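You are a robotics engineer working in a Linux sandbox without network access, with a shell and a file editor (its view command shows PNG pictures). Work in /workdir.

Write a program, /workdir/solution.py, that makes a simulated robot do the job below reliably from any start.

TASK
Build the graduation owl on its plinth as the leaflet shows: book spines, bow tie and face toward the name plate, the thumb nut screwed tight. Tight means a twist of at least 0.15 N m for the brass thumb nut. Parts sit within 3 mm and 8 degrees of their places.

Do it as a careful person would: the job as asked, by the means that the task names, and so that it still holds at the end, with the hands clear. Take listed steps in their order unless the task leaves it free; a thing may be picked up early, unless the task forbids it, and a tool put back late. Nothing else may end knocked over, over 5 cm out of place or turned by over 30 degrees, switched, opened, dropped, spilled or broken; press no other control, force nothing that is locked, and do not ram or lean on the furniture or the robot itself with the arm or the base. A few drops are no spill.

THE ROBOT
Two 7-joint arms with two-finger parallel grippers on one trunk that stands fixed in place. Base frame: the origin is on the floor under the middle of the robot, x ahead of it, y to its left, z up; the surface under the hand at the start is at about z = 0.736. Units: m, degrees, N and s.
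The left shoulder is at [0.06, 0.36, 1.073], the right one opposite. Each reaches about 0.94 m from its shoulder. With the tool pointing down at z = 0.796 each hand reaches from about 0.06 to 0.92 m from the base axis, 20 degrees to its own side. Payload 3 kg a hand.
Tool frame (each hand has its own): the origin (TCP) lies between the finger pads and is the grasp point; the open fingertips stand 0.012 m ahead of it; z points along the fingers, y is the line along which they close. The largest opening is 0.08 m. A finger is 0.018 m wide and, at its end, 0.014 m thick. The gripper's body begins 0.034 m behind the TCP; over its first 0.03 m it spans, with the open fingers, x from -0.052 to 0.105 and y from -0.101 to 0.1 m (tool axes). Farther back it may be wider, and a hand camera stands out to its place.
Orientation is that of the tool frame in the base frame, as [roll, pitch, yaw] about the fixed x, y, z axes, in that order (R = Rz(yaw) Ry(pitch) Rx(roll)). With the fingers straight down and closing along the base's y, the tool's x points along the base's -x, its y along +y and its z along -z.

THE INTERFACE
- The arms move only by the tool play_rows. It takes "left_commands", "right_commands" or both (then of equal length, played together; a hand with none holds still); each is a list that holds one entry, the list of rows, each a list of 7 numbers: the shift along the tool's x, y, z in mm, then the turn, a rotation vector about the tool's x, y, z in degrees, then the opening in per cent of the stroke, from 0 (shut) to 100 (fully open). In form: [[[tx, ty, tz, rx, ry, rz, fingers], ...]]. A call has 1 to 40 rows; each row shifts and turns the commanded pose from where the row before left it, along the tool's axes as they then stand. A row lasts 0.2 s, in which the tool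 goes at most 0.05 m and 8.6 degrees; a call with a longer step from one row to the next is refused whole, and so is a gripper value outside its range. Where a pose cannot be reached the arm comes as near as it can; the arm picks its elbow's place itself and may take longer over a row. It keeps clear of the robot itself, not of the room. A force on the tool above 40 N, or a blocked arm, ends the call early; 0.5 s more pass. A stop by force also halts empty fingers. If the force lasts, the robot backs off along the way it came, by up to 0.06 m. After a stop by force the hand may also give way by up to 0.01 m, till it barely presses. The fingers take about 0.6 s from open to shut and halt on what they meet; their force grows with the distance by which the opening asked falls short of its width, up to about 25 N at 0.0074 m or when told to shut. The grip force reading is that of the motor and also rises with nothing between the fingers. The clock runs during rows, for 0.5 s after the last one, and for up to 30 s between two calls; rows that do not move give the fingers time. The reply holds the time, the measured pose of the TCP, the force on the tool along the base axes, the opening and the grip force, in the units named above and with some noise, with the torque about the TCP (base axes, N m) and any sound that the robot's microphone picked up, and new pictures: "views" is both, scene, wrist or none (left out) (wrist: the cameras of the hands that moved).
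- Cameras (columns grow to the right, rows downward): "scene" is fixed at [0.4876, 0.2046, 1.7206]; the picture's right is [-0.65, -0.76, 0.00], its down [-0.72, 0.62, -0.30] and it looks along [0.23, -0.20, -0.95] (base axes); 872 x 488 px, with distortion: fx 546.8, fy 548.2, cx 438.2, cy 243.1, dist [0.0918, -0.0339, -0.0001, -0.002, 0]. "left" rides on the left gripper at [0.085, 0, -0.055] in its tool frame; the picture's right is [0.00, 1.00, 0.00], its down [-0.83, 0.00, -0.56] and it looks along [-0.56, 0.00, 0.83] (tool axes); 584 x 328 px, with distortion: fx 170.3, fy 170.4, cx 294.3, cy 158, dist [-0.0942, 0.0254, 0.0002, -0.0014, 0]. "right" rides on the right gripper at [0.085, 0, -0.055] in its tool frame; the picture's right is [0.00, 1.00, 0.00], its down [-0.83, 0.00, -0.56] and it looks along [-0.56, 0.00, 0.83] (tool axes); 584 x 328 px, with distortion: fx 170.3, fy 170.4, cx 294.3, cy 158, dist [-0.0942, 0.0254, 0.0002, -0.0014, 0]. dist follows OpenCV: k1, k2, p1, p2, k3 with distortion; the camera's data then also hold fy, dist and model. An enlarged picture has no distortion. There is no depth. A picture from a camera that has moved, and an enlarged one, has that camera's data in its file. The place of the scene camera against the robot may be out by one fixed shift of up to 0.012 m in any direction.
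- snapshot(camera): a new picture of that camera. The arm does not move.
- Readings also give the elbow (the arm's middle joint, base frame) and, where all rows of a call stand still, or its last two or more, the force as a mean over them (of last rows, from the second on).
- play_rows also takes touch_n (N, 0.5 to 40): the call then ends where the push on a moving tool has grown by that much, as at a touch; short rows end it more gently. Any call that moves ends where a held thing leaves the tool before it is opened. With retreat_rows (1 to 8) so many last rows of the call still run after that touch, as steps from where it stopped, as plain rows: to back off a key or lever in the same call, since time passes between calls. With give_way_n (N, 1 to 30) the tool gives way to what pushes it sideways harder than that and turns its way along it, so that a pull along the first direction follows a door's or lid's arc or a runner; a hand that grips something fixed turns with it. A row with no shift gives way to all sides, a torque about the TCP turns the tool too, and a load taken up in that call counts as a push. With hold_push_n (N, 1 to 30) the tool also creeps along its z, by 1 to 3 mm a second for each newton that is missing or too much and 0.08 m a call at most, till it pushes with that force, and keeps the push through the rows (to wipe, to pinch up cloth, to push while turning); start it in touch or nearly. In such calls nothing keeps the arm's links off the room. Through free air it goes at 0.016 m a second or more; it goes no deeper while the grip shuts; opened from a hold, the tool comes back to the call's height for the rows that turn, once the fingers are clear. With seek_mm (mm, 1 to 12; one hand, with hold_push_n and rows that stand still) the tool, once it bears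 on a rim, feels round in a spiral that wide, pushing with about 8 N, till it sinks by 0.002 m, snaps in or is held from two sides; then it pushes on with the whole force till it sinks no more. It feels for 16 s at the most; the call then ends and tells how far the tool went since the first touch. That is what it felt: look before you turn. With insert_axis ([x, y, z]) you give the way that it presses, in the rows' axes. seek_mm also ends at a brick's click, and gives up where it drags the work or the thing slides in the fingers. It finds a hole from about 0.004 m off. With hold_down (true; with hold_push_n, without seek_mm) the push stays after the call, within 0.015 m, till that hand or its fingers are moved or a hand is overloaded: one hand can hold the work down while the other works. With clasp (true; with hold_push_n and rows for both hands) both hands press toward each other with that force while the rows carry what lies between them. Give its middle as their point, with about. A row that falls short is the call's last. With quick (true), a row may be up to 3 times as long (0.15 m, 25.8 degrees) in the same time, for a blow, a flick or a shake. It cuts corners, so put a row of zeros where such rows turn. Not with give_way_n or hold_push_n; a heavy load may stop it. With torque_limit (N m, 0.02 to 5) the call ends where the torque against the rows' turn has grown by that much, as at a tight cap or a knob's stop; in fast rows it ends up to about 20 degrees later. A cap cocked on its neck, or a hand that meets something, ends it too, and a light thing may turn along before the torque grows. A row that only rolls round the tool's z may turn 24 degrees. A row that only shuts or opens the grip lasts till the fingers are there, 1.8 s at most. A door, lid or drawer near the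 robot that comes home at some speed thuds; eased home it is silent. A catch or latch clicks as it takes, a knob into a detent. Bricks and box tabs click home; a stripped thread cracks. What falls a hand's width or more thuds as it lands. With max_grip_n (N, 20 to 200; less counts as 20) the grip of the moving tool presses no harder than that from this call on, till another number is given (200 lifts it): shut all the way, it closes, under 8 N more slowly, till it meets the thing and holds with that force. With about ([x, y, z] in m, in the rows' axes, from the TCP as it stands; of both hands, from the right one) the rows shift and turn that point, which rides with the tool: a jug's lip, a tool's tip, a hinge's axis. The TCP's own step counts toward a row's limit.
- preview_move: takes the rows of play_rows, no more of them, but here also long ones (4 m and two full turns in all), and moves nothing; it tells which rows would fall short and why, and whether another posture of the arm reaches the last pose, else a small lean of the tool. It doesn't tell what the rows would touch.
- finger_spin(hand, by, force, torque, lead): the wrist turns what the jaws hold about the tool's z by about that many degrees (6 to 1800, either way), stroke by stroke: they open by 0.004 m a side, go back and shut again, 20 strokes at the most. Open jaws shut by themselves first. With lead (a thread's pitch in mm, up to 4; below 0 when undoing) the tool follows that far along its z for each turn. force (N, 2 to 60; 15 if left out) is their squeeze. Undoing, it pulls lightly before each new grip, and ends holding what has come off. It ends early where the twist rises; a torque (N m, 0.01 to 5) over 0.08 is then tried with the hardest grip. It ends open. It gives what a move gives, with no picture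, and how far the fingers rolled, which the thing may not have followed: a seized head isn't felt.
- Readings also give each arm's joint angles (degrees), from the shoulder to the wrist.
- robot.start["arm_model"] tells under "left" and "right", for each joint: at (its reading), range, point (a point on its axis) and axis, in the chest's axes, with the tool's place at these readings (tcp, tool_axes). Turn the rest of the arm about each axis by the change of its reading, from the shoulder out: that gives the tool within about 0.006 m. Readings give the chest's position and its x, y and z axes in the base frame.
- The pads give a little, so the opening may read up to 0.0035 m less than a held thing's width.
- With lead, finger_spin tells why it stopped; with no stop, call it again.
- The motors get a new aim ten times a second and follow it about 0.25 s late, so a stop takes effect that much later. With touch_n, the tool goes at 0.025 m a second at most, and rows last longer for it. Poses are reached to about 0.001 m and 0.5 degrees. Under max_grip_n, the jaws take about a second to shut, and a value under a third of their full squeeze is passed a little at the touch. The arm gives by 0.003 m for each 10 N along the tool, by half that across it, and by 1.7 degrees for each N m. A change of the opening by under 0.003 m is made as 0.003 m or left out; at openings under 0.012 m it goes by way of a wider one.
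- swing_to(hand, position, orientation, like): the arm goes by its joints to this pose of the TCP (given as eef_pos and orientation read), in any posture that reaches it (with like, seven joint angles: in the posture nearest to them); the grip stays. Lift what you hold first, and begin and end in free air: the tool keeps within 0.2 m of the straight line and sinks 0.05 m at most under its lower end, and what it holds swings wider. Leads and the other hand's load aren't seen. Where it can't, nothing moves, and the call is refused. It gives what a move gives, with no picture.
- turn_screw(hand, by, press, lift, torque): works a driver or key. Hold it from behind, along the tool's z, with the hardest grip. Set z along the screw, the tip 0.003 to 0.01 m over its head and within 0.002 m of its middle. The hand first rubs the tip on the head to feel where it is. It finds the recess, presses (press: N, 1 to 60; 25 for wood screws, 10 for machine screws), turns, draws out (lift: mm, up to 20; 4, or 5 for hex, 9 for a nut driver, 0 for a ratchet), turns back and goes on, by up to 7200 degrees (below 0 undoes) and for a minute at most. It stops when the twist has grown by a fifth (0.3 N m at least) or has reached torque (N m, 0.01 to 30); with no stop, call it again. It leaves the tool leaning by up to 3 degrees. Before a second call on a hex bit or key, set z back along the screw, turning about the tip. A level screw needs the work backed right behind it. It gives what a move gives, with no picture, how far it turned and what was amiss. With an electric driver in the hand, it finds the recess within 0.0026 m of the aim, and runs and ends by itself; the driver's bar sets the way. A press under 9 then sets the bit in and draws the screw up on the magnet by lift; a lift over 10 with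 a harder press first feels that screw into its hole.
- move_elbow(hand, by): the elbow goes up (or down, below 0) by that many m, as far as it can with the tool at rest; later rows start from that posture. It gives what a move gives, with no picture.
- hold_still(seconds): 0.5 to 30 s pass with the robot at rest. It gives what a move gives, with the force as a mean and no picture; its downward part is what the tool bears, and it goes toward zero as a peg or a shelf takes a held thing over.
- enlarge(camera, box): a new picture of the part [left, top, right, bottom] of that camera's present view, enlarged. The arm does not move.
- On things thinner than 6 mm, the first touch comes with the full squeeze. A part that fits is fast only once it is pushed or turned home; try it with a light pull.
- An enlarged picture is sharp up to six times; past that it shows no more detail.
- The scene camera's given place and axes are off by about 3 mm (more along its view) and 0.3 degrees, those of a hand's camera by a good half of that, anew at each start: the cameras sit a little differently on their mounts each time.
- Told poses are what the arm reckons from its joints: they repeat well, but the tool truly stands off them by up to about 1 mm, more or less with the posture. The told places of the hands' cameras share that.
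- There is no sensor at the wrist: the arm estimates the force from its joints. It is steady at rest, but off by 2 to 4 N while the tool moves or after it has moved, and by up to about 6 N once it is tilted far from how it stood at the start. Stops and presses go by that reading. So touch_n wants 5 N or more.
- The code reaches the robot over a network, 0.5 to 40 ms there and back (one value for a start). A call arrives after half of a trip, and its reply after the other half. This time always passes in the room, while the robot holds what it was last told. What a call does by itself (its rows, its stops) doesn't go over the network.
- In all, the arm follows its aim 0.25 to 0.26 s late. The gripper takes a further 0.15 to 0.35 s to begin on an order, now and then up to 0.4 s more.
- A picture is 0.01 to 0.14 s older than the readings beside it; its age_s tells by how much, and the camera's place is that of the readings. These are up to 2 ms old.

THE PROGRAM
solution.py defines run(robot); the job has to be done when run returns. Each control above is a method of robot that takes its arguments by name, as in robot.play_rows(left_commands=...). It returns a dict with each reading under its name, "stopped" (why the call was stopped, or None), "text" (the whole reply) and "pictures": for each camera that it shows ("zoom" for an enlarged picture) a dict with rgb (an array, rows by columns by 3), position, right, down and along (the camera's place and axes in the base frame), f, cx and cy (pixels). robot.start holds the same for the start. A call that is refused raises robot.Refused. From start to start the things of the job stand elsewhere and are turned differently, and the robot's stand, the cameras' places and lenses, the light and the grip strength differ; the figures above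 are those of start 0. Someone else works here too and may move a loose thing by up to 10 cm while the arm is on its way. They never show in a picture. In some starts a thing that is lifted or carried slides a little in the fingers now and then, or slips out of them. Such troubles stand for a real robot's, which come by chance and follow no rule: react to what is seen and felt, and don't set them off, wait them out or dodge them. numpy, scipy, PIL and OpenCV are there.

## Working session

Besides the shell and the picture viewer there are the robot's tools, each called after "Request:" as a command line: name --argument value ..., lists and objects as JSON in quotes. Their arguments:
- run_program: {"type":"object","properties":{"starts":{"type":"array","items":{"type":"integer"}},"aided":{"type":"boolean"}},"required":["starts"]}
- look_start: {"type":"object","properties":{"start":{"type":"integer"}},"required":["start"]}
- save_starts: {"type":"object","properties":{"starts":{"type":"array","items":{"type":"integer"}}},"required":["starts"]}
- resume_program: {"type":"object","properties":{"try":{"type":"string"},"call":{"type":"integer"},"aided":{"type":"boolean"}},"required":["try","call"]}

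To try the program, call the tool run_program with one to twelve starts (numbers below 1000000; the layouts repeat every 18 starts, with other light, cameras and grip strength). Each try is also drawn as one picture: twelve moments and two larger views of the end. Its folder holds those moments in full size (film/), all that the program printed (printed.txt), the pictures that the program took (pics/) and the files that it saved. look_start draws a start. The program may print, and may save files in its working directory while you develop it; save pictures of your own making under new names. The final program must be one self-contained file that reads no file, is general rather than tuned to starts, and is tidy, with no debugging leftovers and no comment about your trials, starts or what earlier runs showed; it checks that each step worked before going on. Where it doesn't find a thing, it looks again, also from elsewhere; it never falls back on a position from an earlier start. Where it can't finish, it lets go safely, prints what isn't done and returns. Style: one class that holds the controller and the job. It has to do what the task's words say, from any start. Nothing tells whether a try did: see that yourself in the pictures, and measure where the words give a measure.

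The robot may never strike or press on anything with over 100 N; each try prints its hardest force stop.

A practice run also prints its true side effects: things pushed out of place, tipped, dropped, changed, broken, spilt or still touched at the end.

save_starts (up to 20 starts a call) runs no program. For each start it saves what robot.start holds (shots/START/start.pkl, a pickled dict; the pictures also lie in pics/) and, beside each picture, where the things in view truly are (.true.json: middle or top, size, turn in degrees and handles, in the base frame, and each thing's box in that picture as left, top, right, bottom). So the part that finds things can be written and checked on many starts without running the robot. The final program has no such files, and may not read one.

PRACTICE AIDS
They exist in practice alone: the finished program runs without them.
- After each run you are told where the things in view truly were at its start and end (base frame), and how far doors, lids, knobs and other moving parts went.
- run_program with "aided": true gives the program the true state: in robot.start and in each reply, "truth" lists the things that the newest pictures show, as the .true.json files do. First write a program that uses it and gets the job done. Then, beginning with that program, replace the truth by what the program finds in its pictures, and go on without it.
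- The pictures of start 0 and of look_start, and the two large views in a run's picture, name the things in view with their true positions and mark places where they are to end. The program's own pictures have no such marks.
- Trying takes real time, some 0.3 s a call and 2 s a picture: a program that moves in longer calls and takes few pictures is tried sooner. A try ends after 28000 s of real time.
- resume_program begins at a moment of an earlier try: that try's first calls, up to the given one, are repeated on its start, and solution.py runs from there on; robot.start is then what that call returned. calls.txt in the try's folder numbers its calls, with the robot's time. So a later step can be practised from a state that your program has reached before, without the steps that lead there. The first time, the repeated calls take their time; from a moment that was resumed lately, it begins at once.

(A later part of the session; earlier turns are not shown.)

View /workdir/tmp/m.jpg

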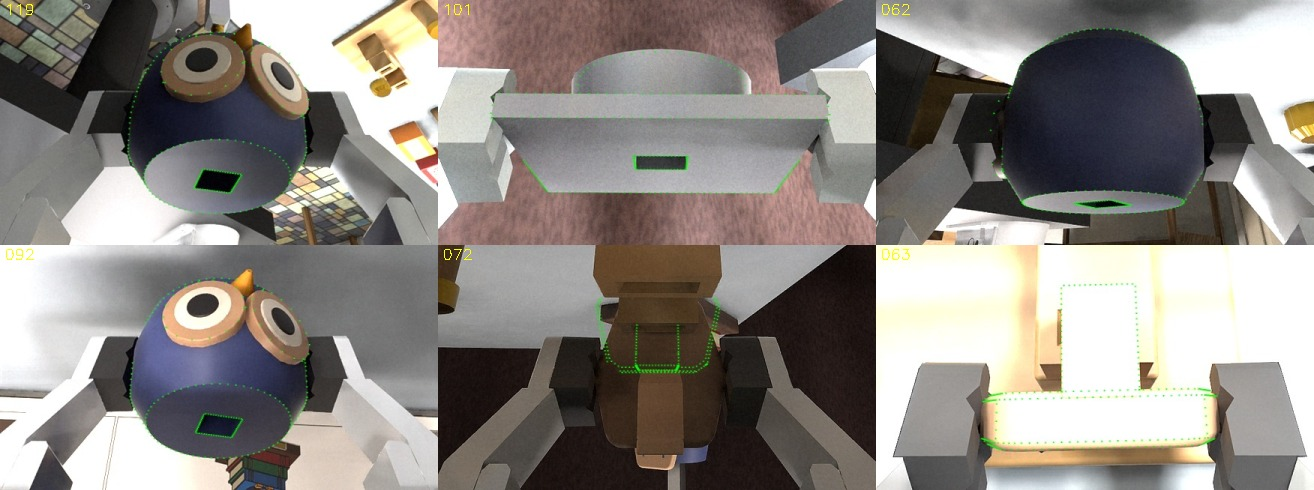

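```bash
cd /workdir && ls && wc -l src/*.py && cat src/a_geom.py
```

```text
__pycache__
build.sh
dev.py
lib.py
owl.py
pics
runs
shots
solution.py
src
start0
tmp
   347 src/a_geom.py
    80 src/b_view.py
   181 src/c_see.py
   217 src/d_find.py
   296 src/e_plan.py
  1126 src/f_job.py
  2247 total
"""Builds the graduation owl on its plinth.

Every thing is a union of painted convex solids. The hand cameras find the things by
their colours and measure them by their edges; a planner picks grips, with regrips where
they are needed; each part is measured in the hand, set down and checked in its place.
Poses are 4 x 4 matrices in metres; shapes are written in millimetres, angles in degrees.
"""
import itertools
from collections import Counter
from contextlib import suppress
from functools import lru_cache
from types import SimpleNamespace as Record

import cv2
import numpy as np
from numpy.linalg import inv, norm
from scipy import ndimage
from scipy.spatial import ConvexHull
from scipy.spatial.transform import Rotation

MM = 1e-3
X, Y, Z = np.eye(3)
HANDS = ("left", "right")
POST, SLOT = 197, 17  # height of the post; a wing's slot from the body's middle
TAB, BRIDGE = -15.5, 43.6  # a wing's tab from its plate; height of the underside of its bridge

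# Hue and its spread, least and most saturation, least and most brightness (the table's is 1).
COLOURS = {
    "red": (1, 9, 0.28, 1, 0.1, 9), "green": (136, 18, 0.16, 0.8, 0.1, 9),
    "blue": (213, 8, 0.28, 0.9, 0.1, 9), "pages": (40, 14, 0.12, 0.33, 0.15, 9),
    "indigo": (233, 10, 0.21, 0.6, 0.08, 9), "belly": (229, 14, 0.1, 0.24, 0.4, 9),
    "orange": (31, 7, 0.5, 0.9, 0.2, 9), "eye": (27, 16, 0.1, 0.5, 0.05, 9),
    "tan": (26, 6, 0.24, 0.55, 0.2, 9), "white": (40, 999, 0, 0.13, 0.6, 9),
    "black": (0, 999, 0, 0.22, 0.14, 0.7), "brass": (40, 8, 0.5, 1, 0.08, 9),
    "yellow": (43, 10, 0.48, 1, 0.2, 9), "brown": (20, 8, 0.17, 0.58, 0.12, 0.95),
    "plate": (41, 7, 0.35, 0.9, 0.12, 9), "wood": (31, 6, 0.28, 0.66, 0.3, 9),
    "pad": (0, 999, 0, 0.3, 0, 0.45), "steel": (0, 999, 0, 0.15, 0.45, 9),
    "table": (0, 999, 0, 0.1, 0.5, 9), "hole": (0, 1, 9, 9, 9, 9), "any": (0, 1, 9, 9, 9, 9),
}
PAINT = {name: number for number, name in enumerate(COLOURS)}
PALETTE = np.array(list(COLOURS.values()), np.float32)
GLARE = PALETTE * np.float32([1, 1.4, 0.5, 1, 0.5, 1.6])  # the same, allowing for sheen and shade close up
GLARE[PAINT["tan"], 3] = 0.68  # beside the wooden stand a wing takes on a deeper colour
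GLARE[PAINT["black"], 4:] = 0, 9  # black may be pitch dark, or shine as brightly as the table


# ---------------------------------------------------------------- poses

def shift(x=0.0, y=0.0, z=0.0):
    pose = np.eye(4)
    pose[:3, 3] = x, y, z
    return pose


def at(x=0.0, y=0.0, z=0.0):
    """A shift in millimetres."""
    return shift(x * MM, y * MM, z * MM)


def turn(axis, degrees=1.0):
    pose = np.eye(4)
    pose[:3, :3] = cv2.Rodrigues(np.radians(degrees) * np.asarray(axis, float))[0]
    return pose


def rotvec(pose):
    return Rotation.from_matrix(pose[..., :3, :3]).as_rotvec(degrees=True)


def gap(a, b):
    """Distance and angle between two poses."""
    cosine = ((a[..., :3, :3] * b[..., :3, :3]).sum((-1, -2)) - 1) / 2
    return (norm(a[..., :3, 3] - b[..., :3, 3], axis=-1),
            np.degrees(np.arccos(np.clip(cosine, -1, 1))))


def near(a, b, distance, degrees):
    way, angle = gap(a, b)
    return (way < distance) & (angle < degrees)


def blend(a, b, share):
    pose = a @ turn(rotvec(inv(a) @ b), share)
    pose[:3, 3] += share * (b[:3, 3] - a[:3, 3])
    return pose


def placed(pose, points):
    return points @ np.swapaxes(pose[..., :3, :3], -1, -2) + pose[..., None, :3, 3]


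def unit(vectors):
    return vectors / np.sqrt(dot(vectors, vectors) + 1e-24)[..., None]


def dot(a, b):
    return np.einsum("...i,...i", a, b)


def cross(a, b, ahead=np.array([1, 2, 0])):
    return (a * b.take(ahead, -1) - a.take(ahead, -1) * b).take(ahead, -1)


def level(pose):
    """The nearest upright pose."""
    return shift(*pose[:3, 3]) @ turn(Z, np.degrees(np.arctan2(pose[1, 0], pose[0, 0])))


# ---------------------------------------------------------------- shapes

def box(x, y, z):
    """Corners of a box; each side is a half width or a (low, high) pair."""
    return np.array(list(itertools.product(*[s if np.ndim(s) else (-s, s) for s in (x, y, z)])), float)


def lathe(profile, sides=24):
    """Points of a solid of revolution about z, from (radius, height) pairs."""
    angles = np.arange(sides) * 2 * np.pi / sides
    return np.array([(r * np.cos(a), r * np.sin(a), z) for r, z in profile for a in angles])


def solid(paint, points, pitch=1.5):
    """A convex solid: its planes, points all over its skin and, every pitch (0: none), a point on
    its edges with the edge's direction and the normals of the faces that meet there."""
    points = np.asarray(points, float) * MM
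    hull = ConvexHull(points)
    faces, rim = hull.equations, []
    for face, (corners, neighbours) in enumerate(zip(hull.simplices, hull.neighbors)):
        for k, other in enumerate(neighbours):
            if pitch and other > face and faces[face, :3] @ faces[other, :3] < 0.9999:
                a, b = points[np.delete(corners, k)]
                count = int(round(norm(b - a) / (pitch * MM)))
                rim += [(a + (b - a) * (i + 0.5) / count, unit(b - a), faces[face, :3], faces[other, :3])
                        for i in range(count)]
    skin, spacing = [], np.clip(np.ptp(points, axis=0).max() / 25, 2.5 * MM, 7 * MM)
    for corners in points[hull.simplices]:
        count = int(norm(corners - np.roll(corners, 1, 0), axis=1).max() / spacing) + 1
        i, j = np.tril_indices(count + 1)
        skin.append(np.c_[count - i, i - j, j] @ corners / count)
    planes = faces[np.unique(faces.round(5) + 0.0, axis=0, return_index=True)[1]]
    return Record(paint=PAINT[paint], corners=points[hull.vertices], planes=planes,
                  rim=np.reshape(rim, (-1, 4, 3)), skin=np.vstack(skin), volume=hull.volume)


def shape(*solids):
    corners = np.vstack([s.corners for s in solids])
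    middle = (corners.min(0) + corners.max(0)) / 2
    return Record(solids=solids, corners=corners[ConvexHull(corners).vertices], middle=middle,
                  radius=norm(corners - middle, axis=1).max(),
                  planes=np.vstack([s.planes for s in solids]).astype(np.float32),
                  ends=np.cumsum([0] + [len(s.planes) for s in solids]),
                  rim=np.vstack([s.rim for s in solids]), skin=np.vstack([s.skin for s in solids]))


def bore(height):
    """The square hole for the post, drawn as a plug."""
    return solid("hole", box(5.33, 5.33, (-0.05, height + 0.05)), 0.7)


def book_shape(paint, x, y):
    return shape(solid(paint, box(x, y, (14, 16))), solid(paint, box(x, y, (0, 2)), 4),
                 solid(paint, box(x, (-y, 2.7 - y), (2, 14))),
                 solid("pages", box(x - 1.5, (2.7 - y, y - 1.5), (2, 14)), 0), bore(16))


def body_shape():
    profile = [(20.5, 0), (24.9, 7), (26.8, 16), (27.5, 26), (26.3, 40), (23.1, 52)]
    radii, heights = np.transpose(profile)
    x, z = (lathe([(1, 0), (0.7, 0), (0.35, 0)], 16)[:, :2] * (18.8, 21.6) + (0, 26)).T
    belly = np.c_[x, -np.sqrt((np.interp(z, heights, radii) + 0.7) ** 2 - x ** 2), z]
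    return shape(solid("indigo", lathe(profile, 32), 2), solid("belly", belly, 4), bore(52),
                 *[solid("orange", box(4.5, (-27, -18), (0, 5)) + 8.5 * side * X, 0) for side in (1, -1)],
                 *[solid("hole", box(1.8, 5.3, (50, 52.05)) + SLOT * side * X, 0.7) for side in (1, -1)])


def head_shape():
    profile = [(19, 0), (25.2, 6), (27.4, 14), (27.5, 24), (26, 33), (20.1, 40)]
    eye = lathe([(11.5, -21), (11.5, -28.3)], 16)[:, [0, 2, 1]] + 22 * Z
    return shape(solid("indigo", lathe(profile, 32), 2), bore(40),
                 *[solid("eye", placed(turn(Z, 24 * side), eye), 3) for side in (1, -1)],
                 solid("orange", [(-4, -26, 15), (4, -26, 15), (0, -26, 8), (0, -34, 12)], 0))


def wing_shape():
    half = np.array([(2.1, 0.2), (11.9, 10.4), (17.9, 29.4), (13.5, 44.6), (10.5, 46.5)])
    outline = np.vstack([half, half * (-1, 1)])
    bevel = (outline - (0, 23)) * (0.953, 0.964) + (0, 23)
    plate = [(side * x, y, z) for side in (1, -1) for x, edge in ((2.6, outline), (3.4, bevel)) for y, z in edge]
    tab = np.vstack([box(1.5, 5, (32.6, BRIDGE)), box(0.9, 4.4, (29.5, 29.5))]) + TAB * X
    return shape(solid("tan", plate, 1), solid("tan", box((TAB - 1.5, -3.4), 5, (BRIDGE, 46.3)), 0.7),
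                 solid("tan", tab, 0.7))


def collar_shape():
    loop = np.vstack([box((2.9, 2.9), (-27.5, -23.7), (3.9, 8.1)), box((14, 14), (-27.5, -23.7), (0, 12))])
    return shape(solid("red", box(2.9, (-28.4, -13.3), (3.4, 8.6))), bore(12),
                 solid("white", lathe([(13.6, 0), (13.6, 12)], 32)),
                 *[solid("red", loop * (side, 1, 1)) for side in (1, -1)])


def board_shape():
    return shape(solid("black", box(27.9, 27.9, (12, 16))), solid("black", lathe([(18.5, 0), (18.5, 12)]), 3),
                 bore(16))


def tassel_shape():
    return shape(solid("brass", lathe([(10.4, 0), (10.4, 6)]), 1),
                 solid("any", lathe([(3.5, -0.05), (3.5, 6.05)], 16), 1),
                 solid("yellow", lathe([(2, 10), (2, 43)], 12)[:, [2, 1, 0]] + 3 * Z),
                 solid("yellow", lathe([(3, -5), (5.1, 3), (1.5, 5.5)], 12) + 46.5 * X, 3),
                 solid("yellow", lathe([(5.1, -26), (5.5, -9), (3, -5)], 12) + 46.5 * X, 3))


def nut_shape():
    return shape(solid("brass", lathe([(12.45, 0), (12.45, 10.9), (8.95, 14.9)]), 1),
                 solid("hole", lathe([(3.1, -0.05), (3.1, 10)], 16), 0.7))


def plinth_shape():
    return shape(solid("brown", box(54.7, 42.1, (0, 14)), 3), solid("plate", box(30, (-43, -42), (1.5, 12)), 0),
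                 solid("any", box(5, 5, (14, 176)), 3),
                 solid("any", np.vstack([box(5, 5, (176, 176)), box(2.8, 2.8, (180, 180))]), 1),
                 solid("brass", lathe([(2.95, 180), (2.95, 195.6), (2, POST)], 16), 0.7))


def stand_shape():
    towers = [np.array((SLOT * side, -30, 0)) for side in (1, -1)]
    return shape(solid("wood", box(37.3, 64.6, (0, 8.5)), 3), solid("wood", box(22.5, (-41.8, -18.2), (8.5, 40)), 3),
                 solid("wood", lathe([(8.9, 8.5), (8.9, 46)], 16) + (-20, 35, 0), 3),
                 *[solid("wood", box(5.95, 9.4, (40, 58)) + tower, 1) for tower in towers],
                 *[solid("any", box(2.9, 6.3, (57, 58.05)) + tower, 1) for tower in towers])


def leaflet_shape():
    return shape(solid("any", np.vstack([box(210, (0, 2), (0, 0)), box(210, (143, 145), (262, 262))]), 0))


@lru_cache(None)
def hand_shape(opening):
    """The gripper with its camera in the tool's axes, for an opening in millimetres."""
    y = opening / 2
    pad = box(9.5, (y, y + 14.5), (-6.5, 12))
    finger = np.vstack([box(10.5, (y + 8, y + 16), (-6, -6)), box(10.5, (y + 12, y + 26), (-34, -22))])
    pieces = [piece * (1, side, 1) for piece in (pad, finger) for side in (1, -1)] + [
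        np.vstack([box(18, 102, (-34, -34)), box(29, 106, (-111, -100))]), box((-52, -28), 17, (-82, -46)),
        [(x, s, -z) for x, z in ((75, 63), (96, 51.5), (111, 70), (91, 83)) for s in (-14, 14)],
        np.vstack([box((25, 25), 6, (-104, -91)), box((80, 80), 6, (-82, -71))]),
        lathe([(46, -111), (58, -165), (56, -265)], 12), box(22, (-95, -40), (-150, -112))]
    return shape(*[solid("any", piece, 0) for piece in pieces])


@lru_cache(None)
def fingers_shape(opening):
    """As much of the gripper as its own camera sees."""
    return shape(*hand_shape(opening).solids[:5])


def pad_shape(opening):
    """The faces of the two fingertips that the hand's camera sees, by which it is calibrated."""
    y = opening / 2
    form = shape(*[solid(paint, box((0, 9.8), (y + a, y + b), (-6.4, 9.1)) * (1, side, 1), 0.5)
                   for side in (1, -1) for paint, a, b in (("pad", 0, 9.3), ("steel", 9.3, 14.2))])
    x, across, z = form.rim[:, 0].T / MM
    form.rim = form.rim[(x > 9.7) & (abs(across) > y + 2) & (z > -5)]
    return form


def matter(form):
    """The solids of a shape that are no holes, the largest first."""
    return sorted((piece for piece in form.solids if piece.paint < PAINT["hole"]), key=lambda piece: -piece.volume)


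def centre_of(form):
    return np.average([piece.corners.mean(0) for piece in matter(form)], 0, [piece.volume for piece in matter(form)])


def toppled(form, ups):
    """Which way is up, in a shape's axes, once it has fallen over from each of some attitudes."""
    corners = form.corners - centre_of(form)
    for _ in range(200):
        foot = corners[(ups @ corners.T).argmin(1)]
        ups = unit(ups + 0.03 * unit(foot - ups * dot(foot, ups)[:, None]))
    return ups


def lying(form, down):
    """The pose of a shape on a table at height zero, with a direction of its own pointing down."""
    pose = turn(unit(cross(down, -Z) + 1e-6 * Y), np.degrees(np.arccos(-down[2])))
    return shift(z=-placed(pose, form.corners)[:, 2].min()) @ pose


def resting_poses(form, symmetric):
    """The different ways in which a shape can lie on a table, the upright one first."""
    centre, faces = centre_of(form), ConvexHull(form.corners).equations
    height = -(faces @ np.r_[centre, 1])
    feet = centre + faces[:, :3] * height[:, None]
    stable = (feet @ faces[:, :3].T + faces[:, 3]).max(1) < 1e-6
    downs = [-Z]
    for down in faces[stable][np.argsort(height[stable]), :3]:
        if max(np.dot(downs, down)) < 0.9 and not (symmetric and min(abs(np.dot(downs, Z) - down[2])) < 0.01):
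            downs.append(down)
    return [lying(form, down) for down in downs]


def cast(things, origin, rays):
    """Casts rays at (shape, pose) pairs: how far each gets, in its own length, and the paint
    (-1: nothing) and the normal that it meets."""
    reach = np.full(len(rays), np.inf)
    paint, normal = np.full(len(rays), -1), np.zeros((len(rays), 3))
    for form, pose in things:
        start, ways = (origin - pose[:3, 3]) @ pose[:3, :3], rays @ pose[:3, :3]
        along = unit(ways) @ (form.middle - start)
        close = np.flatnonzero(norm(form.middle - start) ** 2 - along ** 2 < form.radius ** 2)
        if not len(close):
            continue
        slope = form.planes[:, :3] @ ways[close].T.astype(np.float32) + np.float32(1e-12)
        meet = -(form.planes @ np.r_[start, 1]).astype(np.float32)[:, None] / slope
        enter, leave = np.where(slope < 0, meet, 0), np.where(slope < 0, np.inf, meet)
        for piece, a, b in zip(form.solids, form.ends, form.ends[1:]):
            first = enter[a:b].max(0)
            hit = np.flatnonzero((first > 0) & (first < leave[a:b].min(0)) & (first < reach[close]))
            reach[close[hit]], paint[close[hit]] = first[hit], piece.paint
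            normal[close[hit]] = piece.planes[enter[a:b, hit].argmax(0), :3] @ pose[:3, :3].T
    return reach, paint, normal


SHAPES = {
    "leaflet": leaflet_shape(), "plinth": plinth_shape(), "stand": stand_shape(),
    "red book": book_shape("red", 42, 27.9), "green book": book_shape("green", 38, 26.9),
    "blue book": book_shape("blue", 34, 25.9), "body": body_shape(), "head": head_shape(),
    "mortarboard": board_shape(), "tassel": tassel_shape(), "nut": nut_shape(),
    "collar": collar_shape(), "wing": wing_shape(),
}
SHAPES["second wing"] = SHAPES["wing"]
FIXTURES = ("leaflet", "plinth", "stand")
LOOK_ALIKE = {"plinth": 180, "red book": 180, "green book": 180, "blue book": 180, "body": 180, "head": 90}
REVERSIBLE = ("red book", "green book", "blue book", "collar")  # the same either way up
SYMMETRY = {"mortarboard": 90, "nut": 15}
RESTS = {name: [np.eye(4)] if name in FIXTURES else resting_poses(form, name in SYMMETRY)
         for name, form in SHAPES.items()}
RESTS["tassel"][-2:] = [lying(SHAPES["tassel"], np.array([-0.44, y, -0.88])) for y in (0.18, -0.18)]  # on ring and tuft
PEG = at(-20, 35, 46)  # the tassel's place on the stand

CELL = 2.5 * MM
GRID = np.dstack(np.mgrid[0.35:1.15:CELL, -0.65:0.8:CELL])
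LOOSE = 6, 6, 6, 15, 15, 15  # mm and degrees by which a rough guess at a fallen part may be off
FAINT, FOUND, SURE = 0.55, 0.75, 1.05  # grades of a fit
```

```bash
cd /workdir && sed -n 1,480p src/f_job.py
```

```text
# ---------------------------------------------------------------- the job

STATIONS = [[(0.55, 0.33), (0.68, 0.2), (0.55, -0.28), (0.68, -0.08), (0.55, 0.02)],
            [(0.72, -0.24), (0.52, -0.12), (0.73, 0.07), (0.52, 0.16), (0.72, 0.34), (0.58, 0.48)]]
POST_MARKS = [box(6, 6, (176, POST)) * MM, box(55, 42, (0, 14)) * MM]  # what to zoom in on
SLOT_MARKS = [box(22, 12, (52.5, 53)) * MM]
HOOK_MARKS = [box(24, (-42, -18), (58.5, 59)) * MM]
STILL = [0.0] * 6
TOUCH = 9  # N
SQUEEZE = 3.5  # mm by which the fingers are sent into a thing that they carry
SNUG, TWIST = 0.05, 0.2  # N m: the nut has come down; it is tight, with a margin
PITCH, FLAT = 1, 45  # mm a turn of the thread; degrees from one flat of the nut to the next
KNOT, KNOB = at(46.5, 0, 3), at(z=22.5)  # the tassel's knot, and the grip on the nut over its ring
PRESSES = 5, 8, 12  # mm by which the hand is sent too low, to press with about 12, 18 and 25 N
LOOK_AHEAD = {"red book": 4, "wing": 2, "second wing": 1, "collar": 5, "tassel": 2}  # parts to place the plinth for
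UNCHECKED = 1.5  # the cost that a grip at a place is taken to have until it has been worked out
AWKWARD = 48  # the cost of a plan above which things are rearranged first


class OwlBuilder:
    """Moves the arms, keeps track of the things and builds the owl. A step that fails raises RuntimeError."""

    def __init__(self, robot):
        self.robot, self.reading = robot, robot.start
        self.chest = shift(*robot.start["chest position"])
        self.arms = {hand: Record(model=model, shoulder=self.chest[:3, 3] + model["point"][1], aim=self.tool(hand),
                                  jaws=80, picture=None, mount=None, offset=np.zeros(3), tint=None)
                     for hand, model in robot.start["arm_model"].items() if hand in HANDS}
        self.known = {}  # poses of the things
        self.built = {}  # poses of the mounted parts on the plinth
        self.handled = set()  # things that have been in a hand
        self.suspects = set()  # things that have been looked for anew in this step
        self.tried = Counter()  # how often each grip has been tried in this step
        self.heading = None  # the hand that travelled last, and where to
        self.setbacks = []  # the headings at which this step has failed
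        self.owl = SHAPES["plinth"]  # the plinth and the mounted parts as one shape
        self.tight = False
        self.held = None
        self.table = None
        self.wall = NEAREST_WALL
        self.sites = []  # places where the table is known to be, since things have lain there
        self.clutter = np.zeros((0, 3))
        self.seats = dict(SEATS)

    # ------------------------------------------------------------ moving

    def tool(self, hand):
        pose = shift(*self.reading[hand + "_eef_pos"])
        pose[:3, :3] = Rotation.from_euler("xyz", self.reading[hand + "_orientation"], degrees=True).as_matrix()
        return pose

    def opening(self, hand):
        return self.reading[hand + "_opening"] / MM

    def angles(self, hand):
        return np.array(self.reading[hand + "_joint angles"])

    def effort(self, hand, tools):
        """The strain on an arm at tool poses; those that have led to trouble cost more."""
        failures = sum(near(tools, pose, 0.2, 25) for other, pose in self.setbacks if other == hand)
        return strain(hand, self.arms[hand].shoulder, tools, self.wall) + failures ** 2

    def exposure(self, points):
        """How far points lie out from the midst of the things, toward the table's edges."""
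        low, high = np.min(self.sites, 0) + 0.06, np.max(self.sites, 0) - 0.06
        return norm(points[..., :2] - np.clip(points[..., :2], low, high), axis=-1)

    def play(self, hand, rows, **options):
        """Plays rows of shifts and turns, with the opening that the fingers are meant to have."""
        rows = [[float(value) for value in (*row, self.arms[hand].jaws / 0.8)] for row in rows]
        for first in range(0, len(rows), 40):
            self.reading = self.robot.play_rows(**{hand + "_commands": [rows[first:first + 40]]}, **options)
            if self.reading["stopped"]:
                break

    def follow(self, hand, path, pace=45, **options):
        """Moves a hand along poses, by at most pace millimetres a row. Tells whether it got there."""
        arm = self.arms[hand]
        poses = [blend(arm.aim, self.tool(hand), 0.5) if len(path) else arm.aim]
        for goal in path:
            start, (way, angle) = poses[-1], gap(poses[-1], goal)
            count = int(max(way / (pace * MM), angle / 8.4)) + 1
            poses += [blend(start, goal, (k + 1) / count) for k in range(count)]
        steps = [inv(a) @ b for a, b in zip(poses, poses[1:])]
        self.play(hand, [[*step[:3, 3] / MM, *rotvec(step)] for step in steps] + [STILL] * 2, **options)
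        arrived = not self.reading["stopped"] and near(self.tool(hand), poses[-1], 4 * MM, 3)
        arm.aim = poses[-1] if arrived else self.tool(hand)
        if self.held:
            self.note(self.held.name, self.tool(self.held.hand) @ self.held.pose)
            if "left the tool" in str(self.reading["stopped"]) or self.opening(self.held.hand) < 0.5 * self.held.width:
                name, self.held = self.held.name, None
                self.forget(name)
                raise RuntimeError(f"the {name} has slipped out of the hand")
            if len(path) and hand == self.held.hand and self.opening(hand) < arm.jaws + SQUEEZE - 1:
                self.squeeze(hand)
        return arrived

    def reach(self, hand, path, **options):
        if not self.follow(hand, path, **options):
            raise RuntimeError(f"the {hand} hand did not get there ({self.reading['stopped'] or 'out of reach'})")

    def set_jaws(self, hand, opening):
        self.arms[hand].jaws = min(opening, 80)
        for _ in range(3):
            before = self.opening(hand)
            self.follow(hand, [])
            if min(abs(self.opening(hand) - other) for other in (before, self.arms[hand].jaws)) < 1.5:
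                return

    def squeeze(self, hand):
        """Shuts the fingers on a thing, then eases them so that they cannot shoot it away."""
        self.set_jaws(hand, 0)
        if self.opening(hand) > 16:
            self.set_jaws(hand, self.opening(hand) - SQUEEZE)

    def forearm(self, hand, tool):
        """The forearm for a tool pose: as the arm stands if the hand is right over that, else with the elbow up."""
        arm, way = self.arms[hand], (tool - self.tool(hand))[:3, 3]
        if not near(shift(z=-way[2]) @ tool, self.tool(hand), 0.02, 8):
            return FOREARM, forearm_pose(arm.shoulder, tool)
        _, points, axes = kinematics(arm.model, self.angles(hand))
        pose, along = shift(*points[4] + way), axes[4] * np.sign(axes[4] @ (points[4] - points[3]))
        pose[:3, :3] = np.transpose([cross(axes[5], along), axes[5], along])
        return FOREARM, self.chest @ pose

    def arm_at(self, hand, tool, opening):
        return [(hand_shape(min(round(opening), 80)), tool), self.forearm(hand, tool)]

    def headroom(self, hand, tools, margin=12 * MM):
        """For each tool pose, the lowest height over it at which the arm and its load are clear."""
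        if not self.table:
            return np.full(len(tools), HIGH)
        cloud = self.cloud(self.held and self.held.name)
        carried = [(hand_shape(min(round(max(self.opening(hand), self.arms[hand].jaws)), 80)), np.eye(4))]
        carried += [(SHAPES[self.held.name], self.held.pose)] if self.held else []
        return np.array([tool[2, 3] + max(
            0, rise_needed([self.forearm(hand, tool)], cloud, self.table.z, SWAY),
            rise_needed([(form, tool @ pose) for form, pose in carried], cloud, self.table.z, margin))
            for tool in tools])

    def forearm_rise(self, hand, tool, margin):
        """How far over a pose the tool has to stay for the forearm to be clear by a margin."""
        if not self.table:
            return 0
        cloud = self.cloud(self.held and self.held.name)
        return max(0, rise_needed([self.forearm(hand, tool)], cloud, self.table.z, margin))

    def toil(self, hand, way):
        """What it costs an arm to follow tool poses from its present posture."""
        miss, spare, elbows = rehearse(self.arms[hand].model, self.angles(hand), inv(self.chest) @ way)
        joints = np.array([placed(self.chest, elbows), way[:, :3, 3], way[:, :3, 3] - 0.207 * way[:, :3, 2]])
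        crowded = crowding(hand, joints, self.wall).max(0)
        if crowded.max() > max(1.2, crowded[0] + 0.1):
            return np.inf
        return len(way) / 15 + miss.max() / (3 * MM) + max(0, 10 - spare.min()) / 4

    def best_way(self, hand, goal):
        """The easiest of a few ways from where a hand is to a pose, and its cost. A plinth had better stay upright."""
        options, frames = [], [np.eye(4)]
        if self.held and (self.held.hand, self.held.name) == (hand, "plinth"):
            frames.insert(0, turn(rotvec(self.held.pose @ DOWN)))
        for rank, frame in enumerate(frames):
            for way in swings(self.tool(hand) @ frame, goal @ frame):
                way, bowed = way @ frame.T, way @ frame.T
                bowed[:, :2, 3] += (np.sin(np.linspace(0, np.pi, len(way)))[:, None] ** 2
                                    * ((0.65, 0.2 * SIDE[hand]) - way[len(way) // 2, :2, 3]))
                options += [(self.toil(hand, path[::2]) + 3 * rank + extra, path)
                            for path, extra in ((way, 0), (bowed, 1 + 40 / len(way)))]
                if options[0][0] < 2.5:
                    return options[0]
        return min(options, key=lambda option: option[0])

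    def travel(self, hand, goal):
        """Takes a hand to a pose over all that is in the way; the other hand makes room."""
        if goal is not PARK[hand]:
            self.park(OTHER[hand])
        self.heading = hand, goal
        cost, way = self.best_way(hand, goal)
        if cost > 10:
            self.unwind(hand)
            cost, way = self.best_way(hand, goal)
        if cost > 30:
            raise RuntimeError(f"the {hand} hand has no free way")
        floor = ndimage.maximum_filter1d(self.headroom(hand, way), 5)
        way[:, 2, 3] = np.minimum(np.maximum.accumulate(floor), np.maximum.accumulate(floor[::-1])[::-1])
        pace = 20 if self.held or way[:, 1, 3].max() > self.wall - 0.16 else 40
        doubt = self.forearm_rise(hand, goal, SWAY)
        self.reach(hand, [way[0], *way[::2], way[-1], shift(z=doubt) @ goal], pace=pace)
        self.raise_elbow(hand)
        if doubt:
            if self.forearm_rise(hand, goal, 0):
                raise RuntimeError(f"the {hand} forearm has no room")
            self.reach(hand, [goal], pace=15)

    def unwind(self, hand):
        """Lifts a hand and swings its arm back into the posture that it started in."""
        self.follow(hand, [shift(z=HIGH + 0.03 - self.tool(hand)[2, 3]) @ self.tool(hand)])
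        if self.tool(hand)[2, 3] > HIGH - 0.04:
            self.reading = self.robot.swing_to(hand=hand, position=[0.64, 0.22 * SIDE[hand], HIGH + 0.03],
                                               orientation=[180, 0, 180], like=self.arms[hand].model["at"])
            self.arms[hand].aim = self.tool(hand)

    def raise_elbow(self, hand):
        """Brings an elbow that has swung far to a side back up, while the wrist is well bent."""
        angles = self.angles(hand)
        points = kinematics(self.arms[hand].model, angles)[1]
        line, elbow = points[4] - points[1], points[3] - points[1]
        if unit(cross(line, elbow)) @ unit(cross(line, Z)) < 0.9 and angles[5] > 35:
            with suppress(self.robot.Refused):
                self.reading = self.robot.move_elbow(hand=hand, by=0.25)
            self.follow(hand, [self.arms[hand].aim])

    def park(self, hand):
        if not near(self.tool(hand), PARK[hand], 0.02, 10):
            self.travel(hand, PARK[hand])

    # ------------------------------------------------------------ looking

    def things(self, *but):
        return [(SHAPES[name], pose) for name, pose in self.known.items() if name not in but]

    def single_out(self, name):
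        """The shape of a loose thing, and all the other things; the plinth takes its parts along."""
        return (self.owl, self.things(name, *self.built)) if name == "plinth" else (SHAPES.get(name), self.things(name))

    def cloud(self, but):
        """The tops of all that is on the table but for one loose thing."""
        return np.vstack([summit(self.single_out(but)[1]), self.clutter])

    def view(self, hand, picture, palette=PALETTE):
        arm, tool = self.arms[hand], self.tool(hand)
        screens = [(fingers_shape(round(self.opening(hand))), tool)]
        return make_view(picture, tool[:3, :3] @ arm.offset, screens, arm.tint, palette)

    def overview(self, hand, sharp=True):
        """All that a hand's camera sees."""
        tiles = [self.robot.enlarge(camera=hand, box=[x, y, x + 220, y + 124])["pictures"]["zoom"]
                 for y in (0, 112) for x in (0, 182, 364) if sharp]
        return self.view(hand, panorama(self.robot.snapshot(camera=hand)["pictures"][hand], tiles))

    def pixels(self, hand, tool, points):
        """Where points lie in the whole picture of a hand's camera, for a pose of its tool."""
        arm = self.arms[hand]
        rays = placed(inv(tool @ shift(*arm.offset) @ arm.mount), points)
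        rays[:, 2] = np.maximum(rays[:, 2], 0.4 * norm(rays, axis=1))
        return lens(arm.picture, rays)

    def zoom(self, hand, points, palette=GLARE):
        """An enlarged view of the surroundings of some points."""
        size = np.array(self.arms[hand].picture["rgb"].shape[1::-1])
        pixels = np.clip(self.pixels(hand, self.tool(hand), points), 0, size)
        extent = size * np.clip(((np.ptp(pixels, axis=0) * 1.1 + 16) / size).max(), 0.17, 1)
        corner = np.clip((pixels.min(0) + pixels.max(0) - extent) / 2, 0, size - extent)
        frame = [int(value) for value in (*corner, *(corner + extent))]
        picture = self.robot.enlarge(camera=hand, box=frame)["pictures"]["zoom"]
        return self.view(hand, dict(picture, rgb=unclipped(picture["rgb"])), palette)

    def close_up(self, hand, name, palette=GLARE):
        return self.zoom(hand, placed(self.known[name], SHAPES[name].corners), palette)

    def calibrate(self, hand):
        """Learns how a camera sits on its hand from where it sees the fingertips."""
        arm = self.arms[hand]
        self.set_jaws(hand, 24)
        arm.picture, tool = self.robot.snapshot(camera=hand)["pictures"][hand], self.tool(hand)
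        camera = np.eye(4)
        camera[:3] = np.transpose([arm.picture[key] for key in ("right", "down", "along", "position")])
        arm.mount, arm.tint = inv(tool) @ camera, make_view(panorama(arm.picture)).tint
        pads = pad_shape(self.opening(hand))
        view = self.zoom(hand, placed(tool, pads.corners))
        view.screens = []
        seen, share = max((fit(pads, tool @ at(0, y, z), [view], (3, 3, 3, 0.01, 0.01, 0.01), reach=3 * MM)
                           for y in (-2, 0, 2) for z in (-2, 0, 2)), key=lambda pair: pair[1])
        if share > 0.2:
            arm.offset = -(inv(tool) @ seen)[:3, 3]
        self.set_jaws(hand, 80)

    def note(self, name, pose):
        """Keeps a measured pose; the plinth and the mounted parts go together."""
        if name in self.built:
            self.note("plinth", shift(*(pose - self.known[name])[:3, 3]) @ self.known["plinth"])
            self.built[name] = inv(self.known["plinth"]) @ pose
        elif name == "plinth":
            self.known.update({part: pose @ seat for part, seat in self.built.items()})
        self.known[name] = pose

    def forget(self, name):
        for lost in [name, *(self.built if name == "plinth" else ())]:
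            self.known.pop(lost, None)

    def note_resting(self, name, pose):
        """Keeps a pose measured from close by. An untouched book corrects the height of the table and of all on it."""
        rise = pose[2, 3] - self.table.z
        if "book" in name and name not in self.handled and abs(rise) < 12 * MM:
            for other, place in list(self.known.items()):
                if abs(placed(place, SHAPES[other].corners)[:, 2].min() - self.table.z) < 0.1 * MM:
                    self.note(other, shift(z=rise) @ place)
            self.table.z += rise
        self.note(name, settle(name, pose, self.table.z))

    def survey(self, *wanted):
        """Looks over the table till the wanted things are found, from more places if need be."""
        views = []
        for stations in STATIONS:
            for x, y in stations:
                hand = "left" if y > 0.05 else "right"
                if np.isfinite(self.effort(hand, shift(x, y, HIGH) @ DOWN)):
                    self.arms[hand].jaws = 80
                    self.travel(hand, shift(x, y, HIGH) @ DOWN)
                    if self.arms[hand].picture is None:
                        self.calibrate(hand)
                    views.append(self.overview(hand))
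            height, rough = (self.table.z, False) if self.table else (table_height(views), True)
            if height is None:
                continue
            self.table = map_table(views, height)
            doubtful = self.identify(views)
            self.note_room(doubtful)
            for name in [name for name in self.known if "book" in name and rough][:1] + doubtful:
                self.examine(name)
            if all(name in self.known for name in ("plinth", *wanted)):
                return
        if "plinth" not in self.known:
            raise RuntimeError("the plinth is not to be seen")

    def identify(self, views):
        """Finds the things in views of the table. Gives those that want a closer look."""
        doubtful = self.discover([name for name in SEATS if name in self.handled], views)  # they may hide others
        for name in set(self.known) - {"leaflet", *self.built, *doubtful}:
            (form, others), pose = self.single_out(name), self.known[name]
            closest = best_views(views, pose[:3, 3])
            if name in self.suspects or norm(closest[0].position - pose[:3, 3]) < 0.48:
                quality, seen = grade(form, pose, closest, others, (3, 3, 0.01, 0.01, 0.01, 5))
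                if quality < FOUND:
                    self.forget(name)
                elif not near(seen, pose, 4 * MM, 4):
                    self.note(name, seen)
        return doubtful + self.discover(SHAPES, views)

    def discover(self, names, views):
        """Looks for those of some things whose places are not known. Gives the finds that want a closer look."""
        doubtful = []
        for name in names:
            if name not in self.known and name not in self.built:
                quality, pose = self.find(name, views)
                if quality > FAINT:
                    form, others = self.single_out(name)
                    pose, lead = facing(name, form, pose, views, others) if name in LOOK_ALIKE else (pose, np.inf)
                    self.note(name, settle(name, pose, self.table.z))
                    fallen = name in self.handled and name in SEATS
                    doubtful += [name] * bool(name != "leaflet" and (quality < 0.95 or lead < 200 or fallen))
        return doubtful

    def find(self, name, views):
        """The best candidate for a thing and its grade; the likelier places and attitudes come first."""
        if name == "leaflet":
            return find_leaflet(views, self.table)
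        (form, others), found, guesses = self.single_out(name), [], []
        enough = SURE if name in self.handled else FOUND + 0.05
        if name == "tassel" and "stand" in self.known:
            guesses += [self.known["stand"] @ PEG @ turn(Z, yaw) for yaw in range(0, 360, 10)]
        if name in self.handled and name in SEATS and "plinth" in self.known:
            step = 10 if name == "tassel" else 360 if "wing" in name else 90
            guesses += [self.places(name)[0] @ turn(Z, yaw) @ at(z=4 * (name == "nut"))
                        for yaw in range(0, SYMMETRY.get(name, 360), step)]
        if guesses:
            found.append(locate(name, guesses, best_views(views, guesses[-1][:3, 3], 5), others, 3 * MM))
        for rests, handicap in ((RESTS[name][:1], 0), (RESTS[name][1:], 0.1)):
            if rests and best_of(found)[0] < enough:
                quality, pose = search(name, form, views, self.table, self.known, rests)
                found.append((quality - handicap, pose))
        if name in SEATS and best_of(found)[0] < enough:
            quality, pose = hunt(name, views, self.table, others)
            found.append((quality - 0.15, pose))
        return best_of(found)

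    def note_room(self, doubtful):
        """Takes what covers the table and is none of the known things for a low obstacle, higher
        in its middle, and the room for free to a little beyond the things that are sure."""
        unknown = self.table.covered & (widen(relief(self.things()), 15 * MM) == 0)
        unknown = ndimage.binary_opening(unknown, np.ones((9, 9)))
        inward = ndimage.distance_transform_edt(unknown) * CELL / MM
        heights = np.where(inward > np.where(self.table.bulky, 100, 28), 50, 32)
        self.clutter = np.dstack([GRID, self.table.z + heights * MM])[unknown][::3]
        for form, pose in self.things("leaflet", *doubtful):
            if pose[2, 3] < self.table.z + 0.05:
                self.wall = max(self.wall, placed(pose, form.corners)[:, 1].max() + 0.23)
                self.sites.append(pose[:2, 3])

    def hidden(self, hand, tool, points, *but):
        """The share of some points that a hand's camera would not see from a pose of its tool."""
        arm = self.arms[hand]
        things = [(fingers_shape(round(self.opening(hand))), tool), *self.things(*but, self.held and self.held.name)]
        if self.held:
            things.append((SHAPES[self.held.name], tool @ self.held.pose))
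        eye, pixels = (tool @ arm.mount)[:3, 3], self.pixels(hand, tool, points)
        outside = ((pixels < 10) | (pixels > np.array(arm.picture["rgb"].shape[1::-1]) - 10)).any(1)
        return (outside | (cast(things, eye, points - eye)[0] < 0.99)).mean()

    def look_at(self, name, bearing):
        """A close view of a thing, as nearly as can be from a bearing in its own axes or the opposite one."""
        form, pose = SHAPES[name], self.known[name]
        points, middle = placed(pose, form.corners), placed(pose, form.middle[None])[0]
        wanted, options = (level(pose) @ turn(Z, bearing))[:3, 1], []
        for hand, arm in self.arms.items():
            back = shift(*-placed(arm.mount, np.array([(0, -0.2, 1)]) * (0.12 + 1.3 * form.radius))[0])
            tools = np.array([shift(*middle) @ turn(Z, yaw) @ DOWN @ turn(Y, -22) @ back for yaw in range(0, 360, 15)])
            tools = tools[np.isfinite(self.effort(hand, tools))]
            for tool, height in zip(tools, self.headroom(hand, tools, 20 * MM)):
                rise = height - tool[2, 3]
                tool = shift(z=rise) @ tool
                options.append((self.effort(hand, tool) + 4 * abs(tool[:3, 1] @ wanted) + 30 * rise
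                                + 10 * self.hidden(hand, tool, points, name, *self.built)
                                + 3 * gap(tool, arm.aim)[0] + gap(tool, arm.aim)[1] / 100, hand, tool))
        cost, hand, tool = min(options, key=lambda option: option[0], default=(np.inf, None, None))
        if not np.isfinite(cost):
            return []
        self.travel(hand, tool)
        return [self.close_up(hand, name, PALETTE)]

    def examine(self, name):
        """Measures a thing from two sides, and forgets it if it is not there."""
        views = self.look_at(name, 30) + self.look_at(name, -30)
        if not views:
            return
        (form, others), guess = self.single_out(name), self.known[name]
        centre = placed(guess, form.solids[0].corners).mean(0)
        guesses = [guess @ turn(Z, yaw) for yaw in (-20, 0, 20)]
        if name in SEATS and "book" not in name:
            guesses += turned_about(name, centre[:2], self.table.z, RESTS[name])
        quality, pose = locate(name, guesses, views, others, 6 * MM, form)
        if name in SEATS and (name in self.handled or quality < SURE):
            odd = best_of([unmask(name, pose, views, others),
                           tumble(name, placed(guess, centre_of(form))[0], views, others, 300)])
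            quality, pose = odd if odd[0] > quality + 0.07 else (quality, pose)
        if quality < FOUND:
            self.forget(name)
        else:
            self.note_resting(name, pose)

    def miss(self, name):
        self.suspects.add(name)
        raise RuntimeError(f"the {name} is not where it was")

    def measure(self, name, views, slack=(4, 4, 1, 0.5, 0.5, 10), turns=(0,)):
        """Measures a thing near its known place."""
        form, others = SHAPES[name], self.things(name)
        starts = [self.known[name] @ turn(Z, yaw) for yaw in turns]
        quality, pose = best_of(grade(form, start, views, others, slack) for start in starts)
        if quality < SURE:
            start = sweep(form, starts, views, 10 * MM, others)[0][1]
            quality, pose = best_of([(quality, pose), grade(form, start, views, others, slack)])
        if quality < FOUND:
            self.miss(name)
        self.note(name, pose)

    def check_surroundings(self, hand, point):
        """Makes sure that the loose things round a point have not been moved."""
        view = self.overview(hand, sharp=False)
        for name in set(self.known) - {"leaflet", *self.built, *self.suspects}:
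            (form, others), pose = self.single_out(name), self.known[name]
            score, area = colour_score(form, pose, view, box(1, 1, 0)[::2] * 2 * MM, others)
            if norm(pose[:3, 3] - point) < 0.22 and area > form.radius ** 2 / 3 and score.max() < -0.3 * area:
                if grade(form, pose, [self.close_up(hand, name)], others, (3, 3, 1, 1, 1, 5))[0] < FOUND / 2:
                    self.miss(name)

    def screened(self, hand, tool, name, pose):
        """The share of a thing at a pose that other things hide from a hand's camera."""
        eye, skin = (tool @ self.arms[hand].mount)[:3, 3], SHAPES[name].skin
        return (cast(self.single_out(name)[1], eye, placed(pose, skin[::len(skin) // 150]) - eye)[0] < 0.95).mean()

    def check_grasp(self):
        """Measures the thing in the hand. Tells whether it has stayed put since the last look."""
        held = self.held
        form, tool, others = SHAPES[held.name], self.tool(held.hand), self.things(held.name)
        if self.screened(held.hand, tool, held.name, tool @ held.pose) > 0.4:
            return True
        views = [self.close_up(held.hand, held.name)]
```

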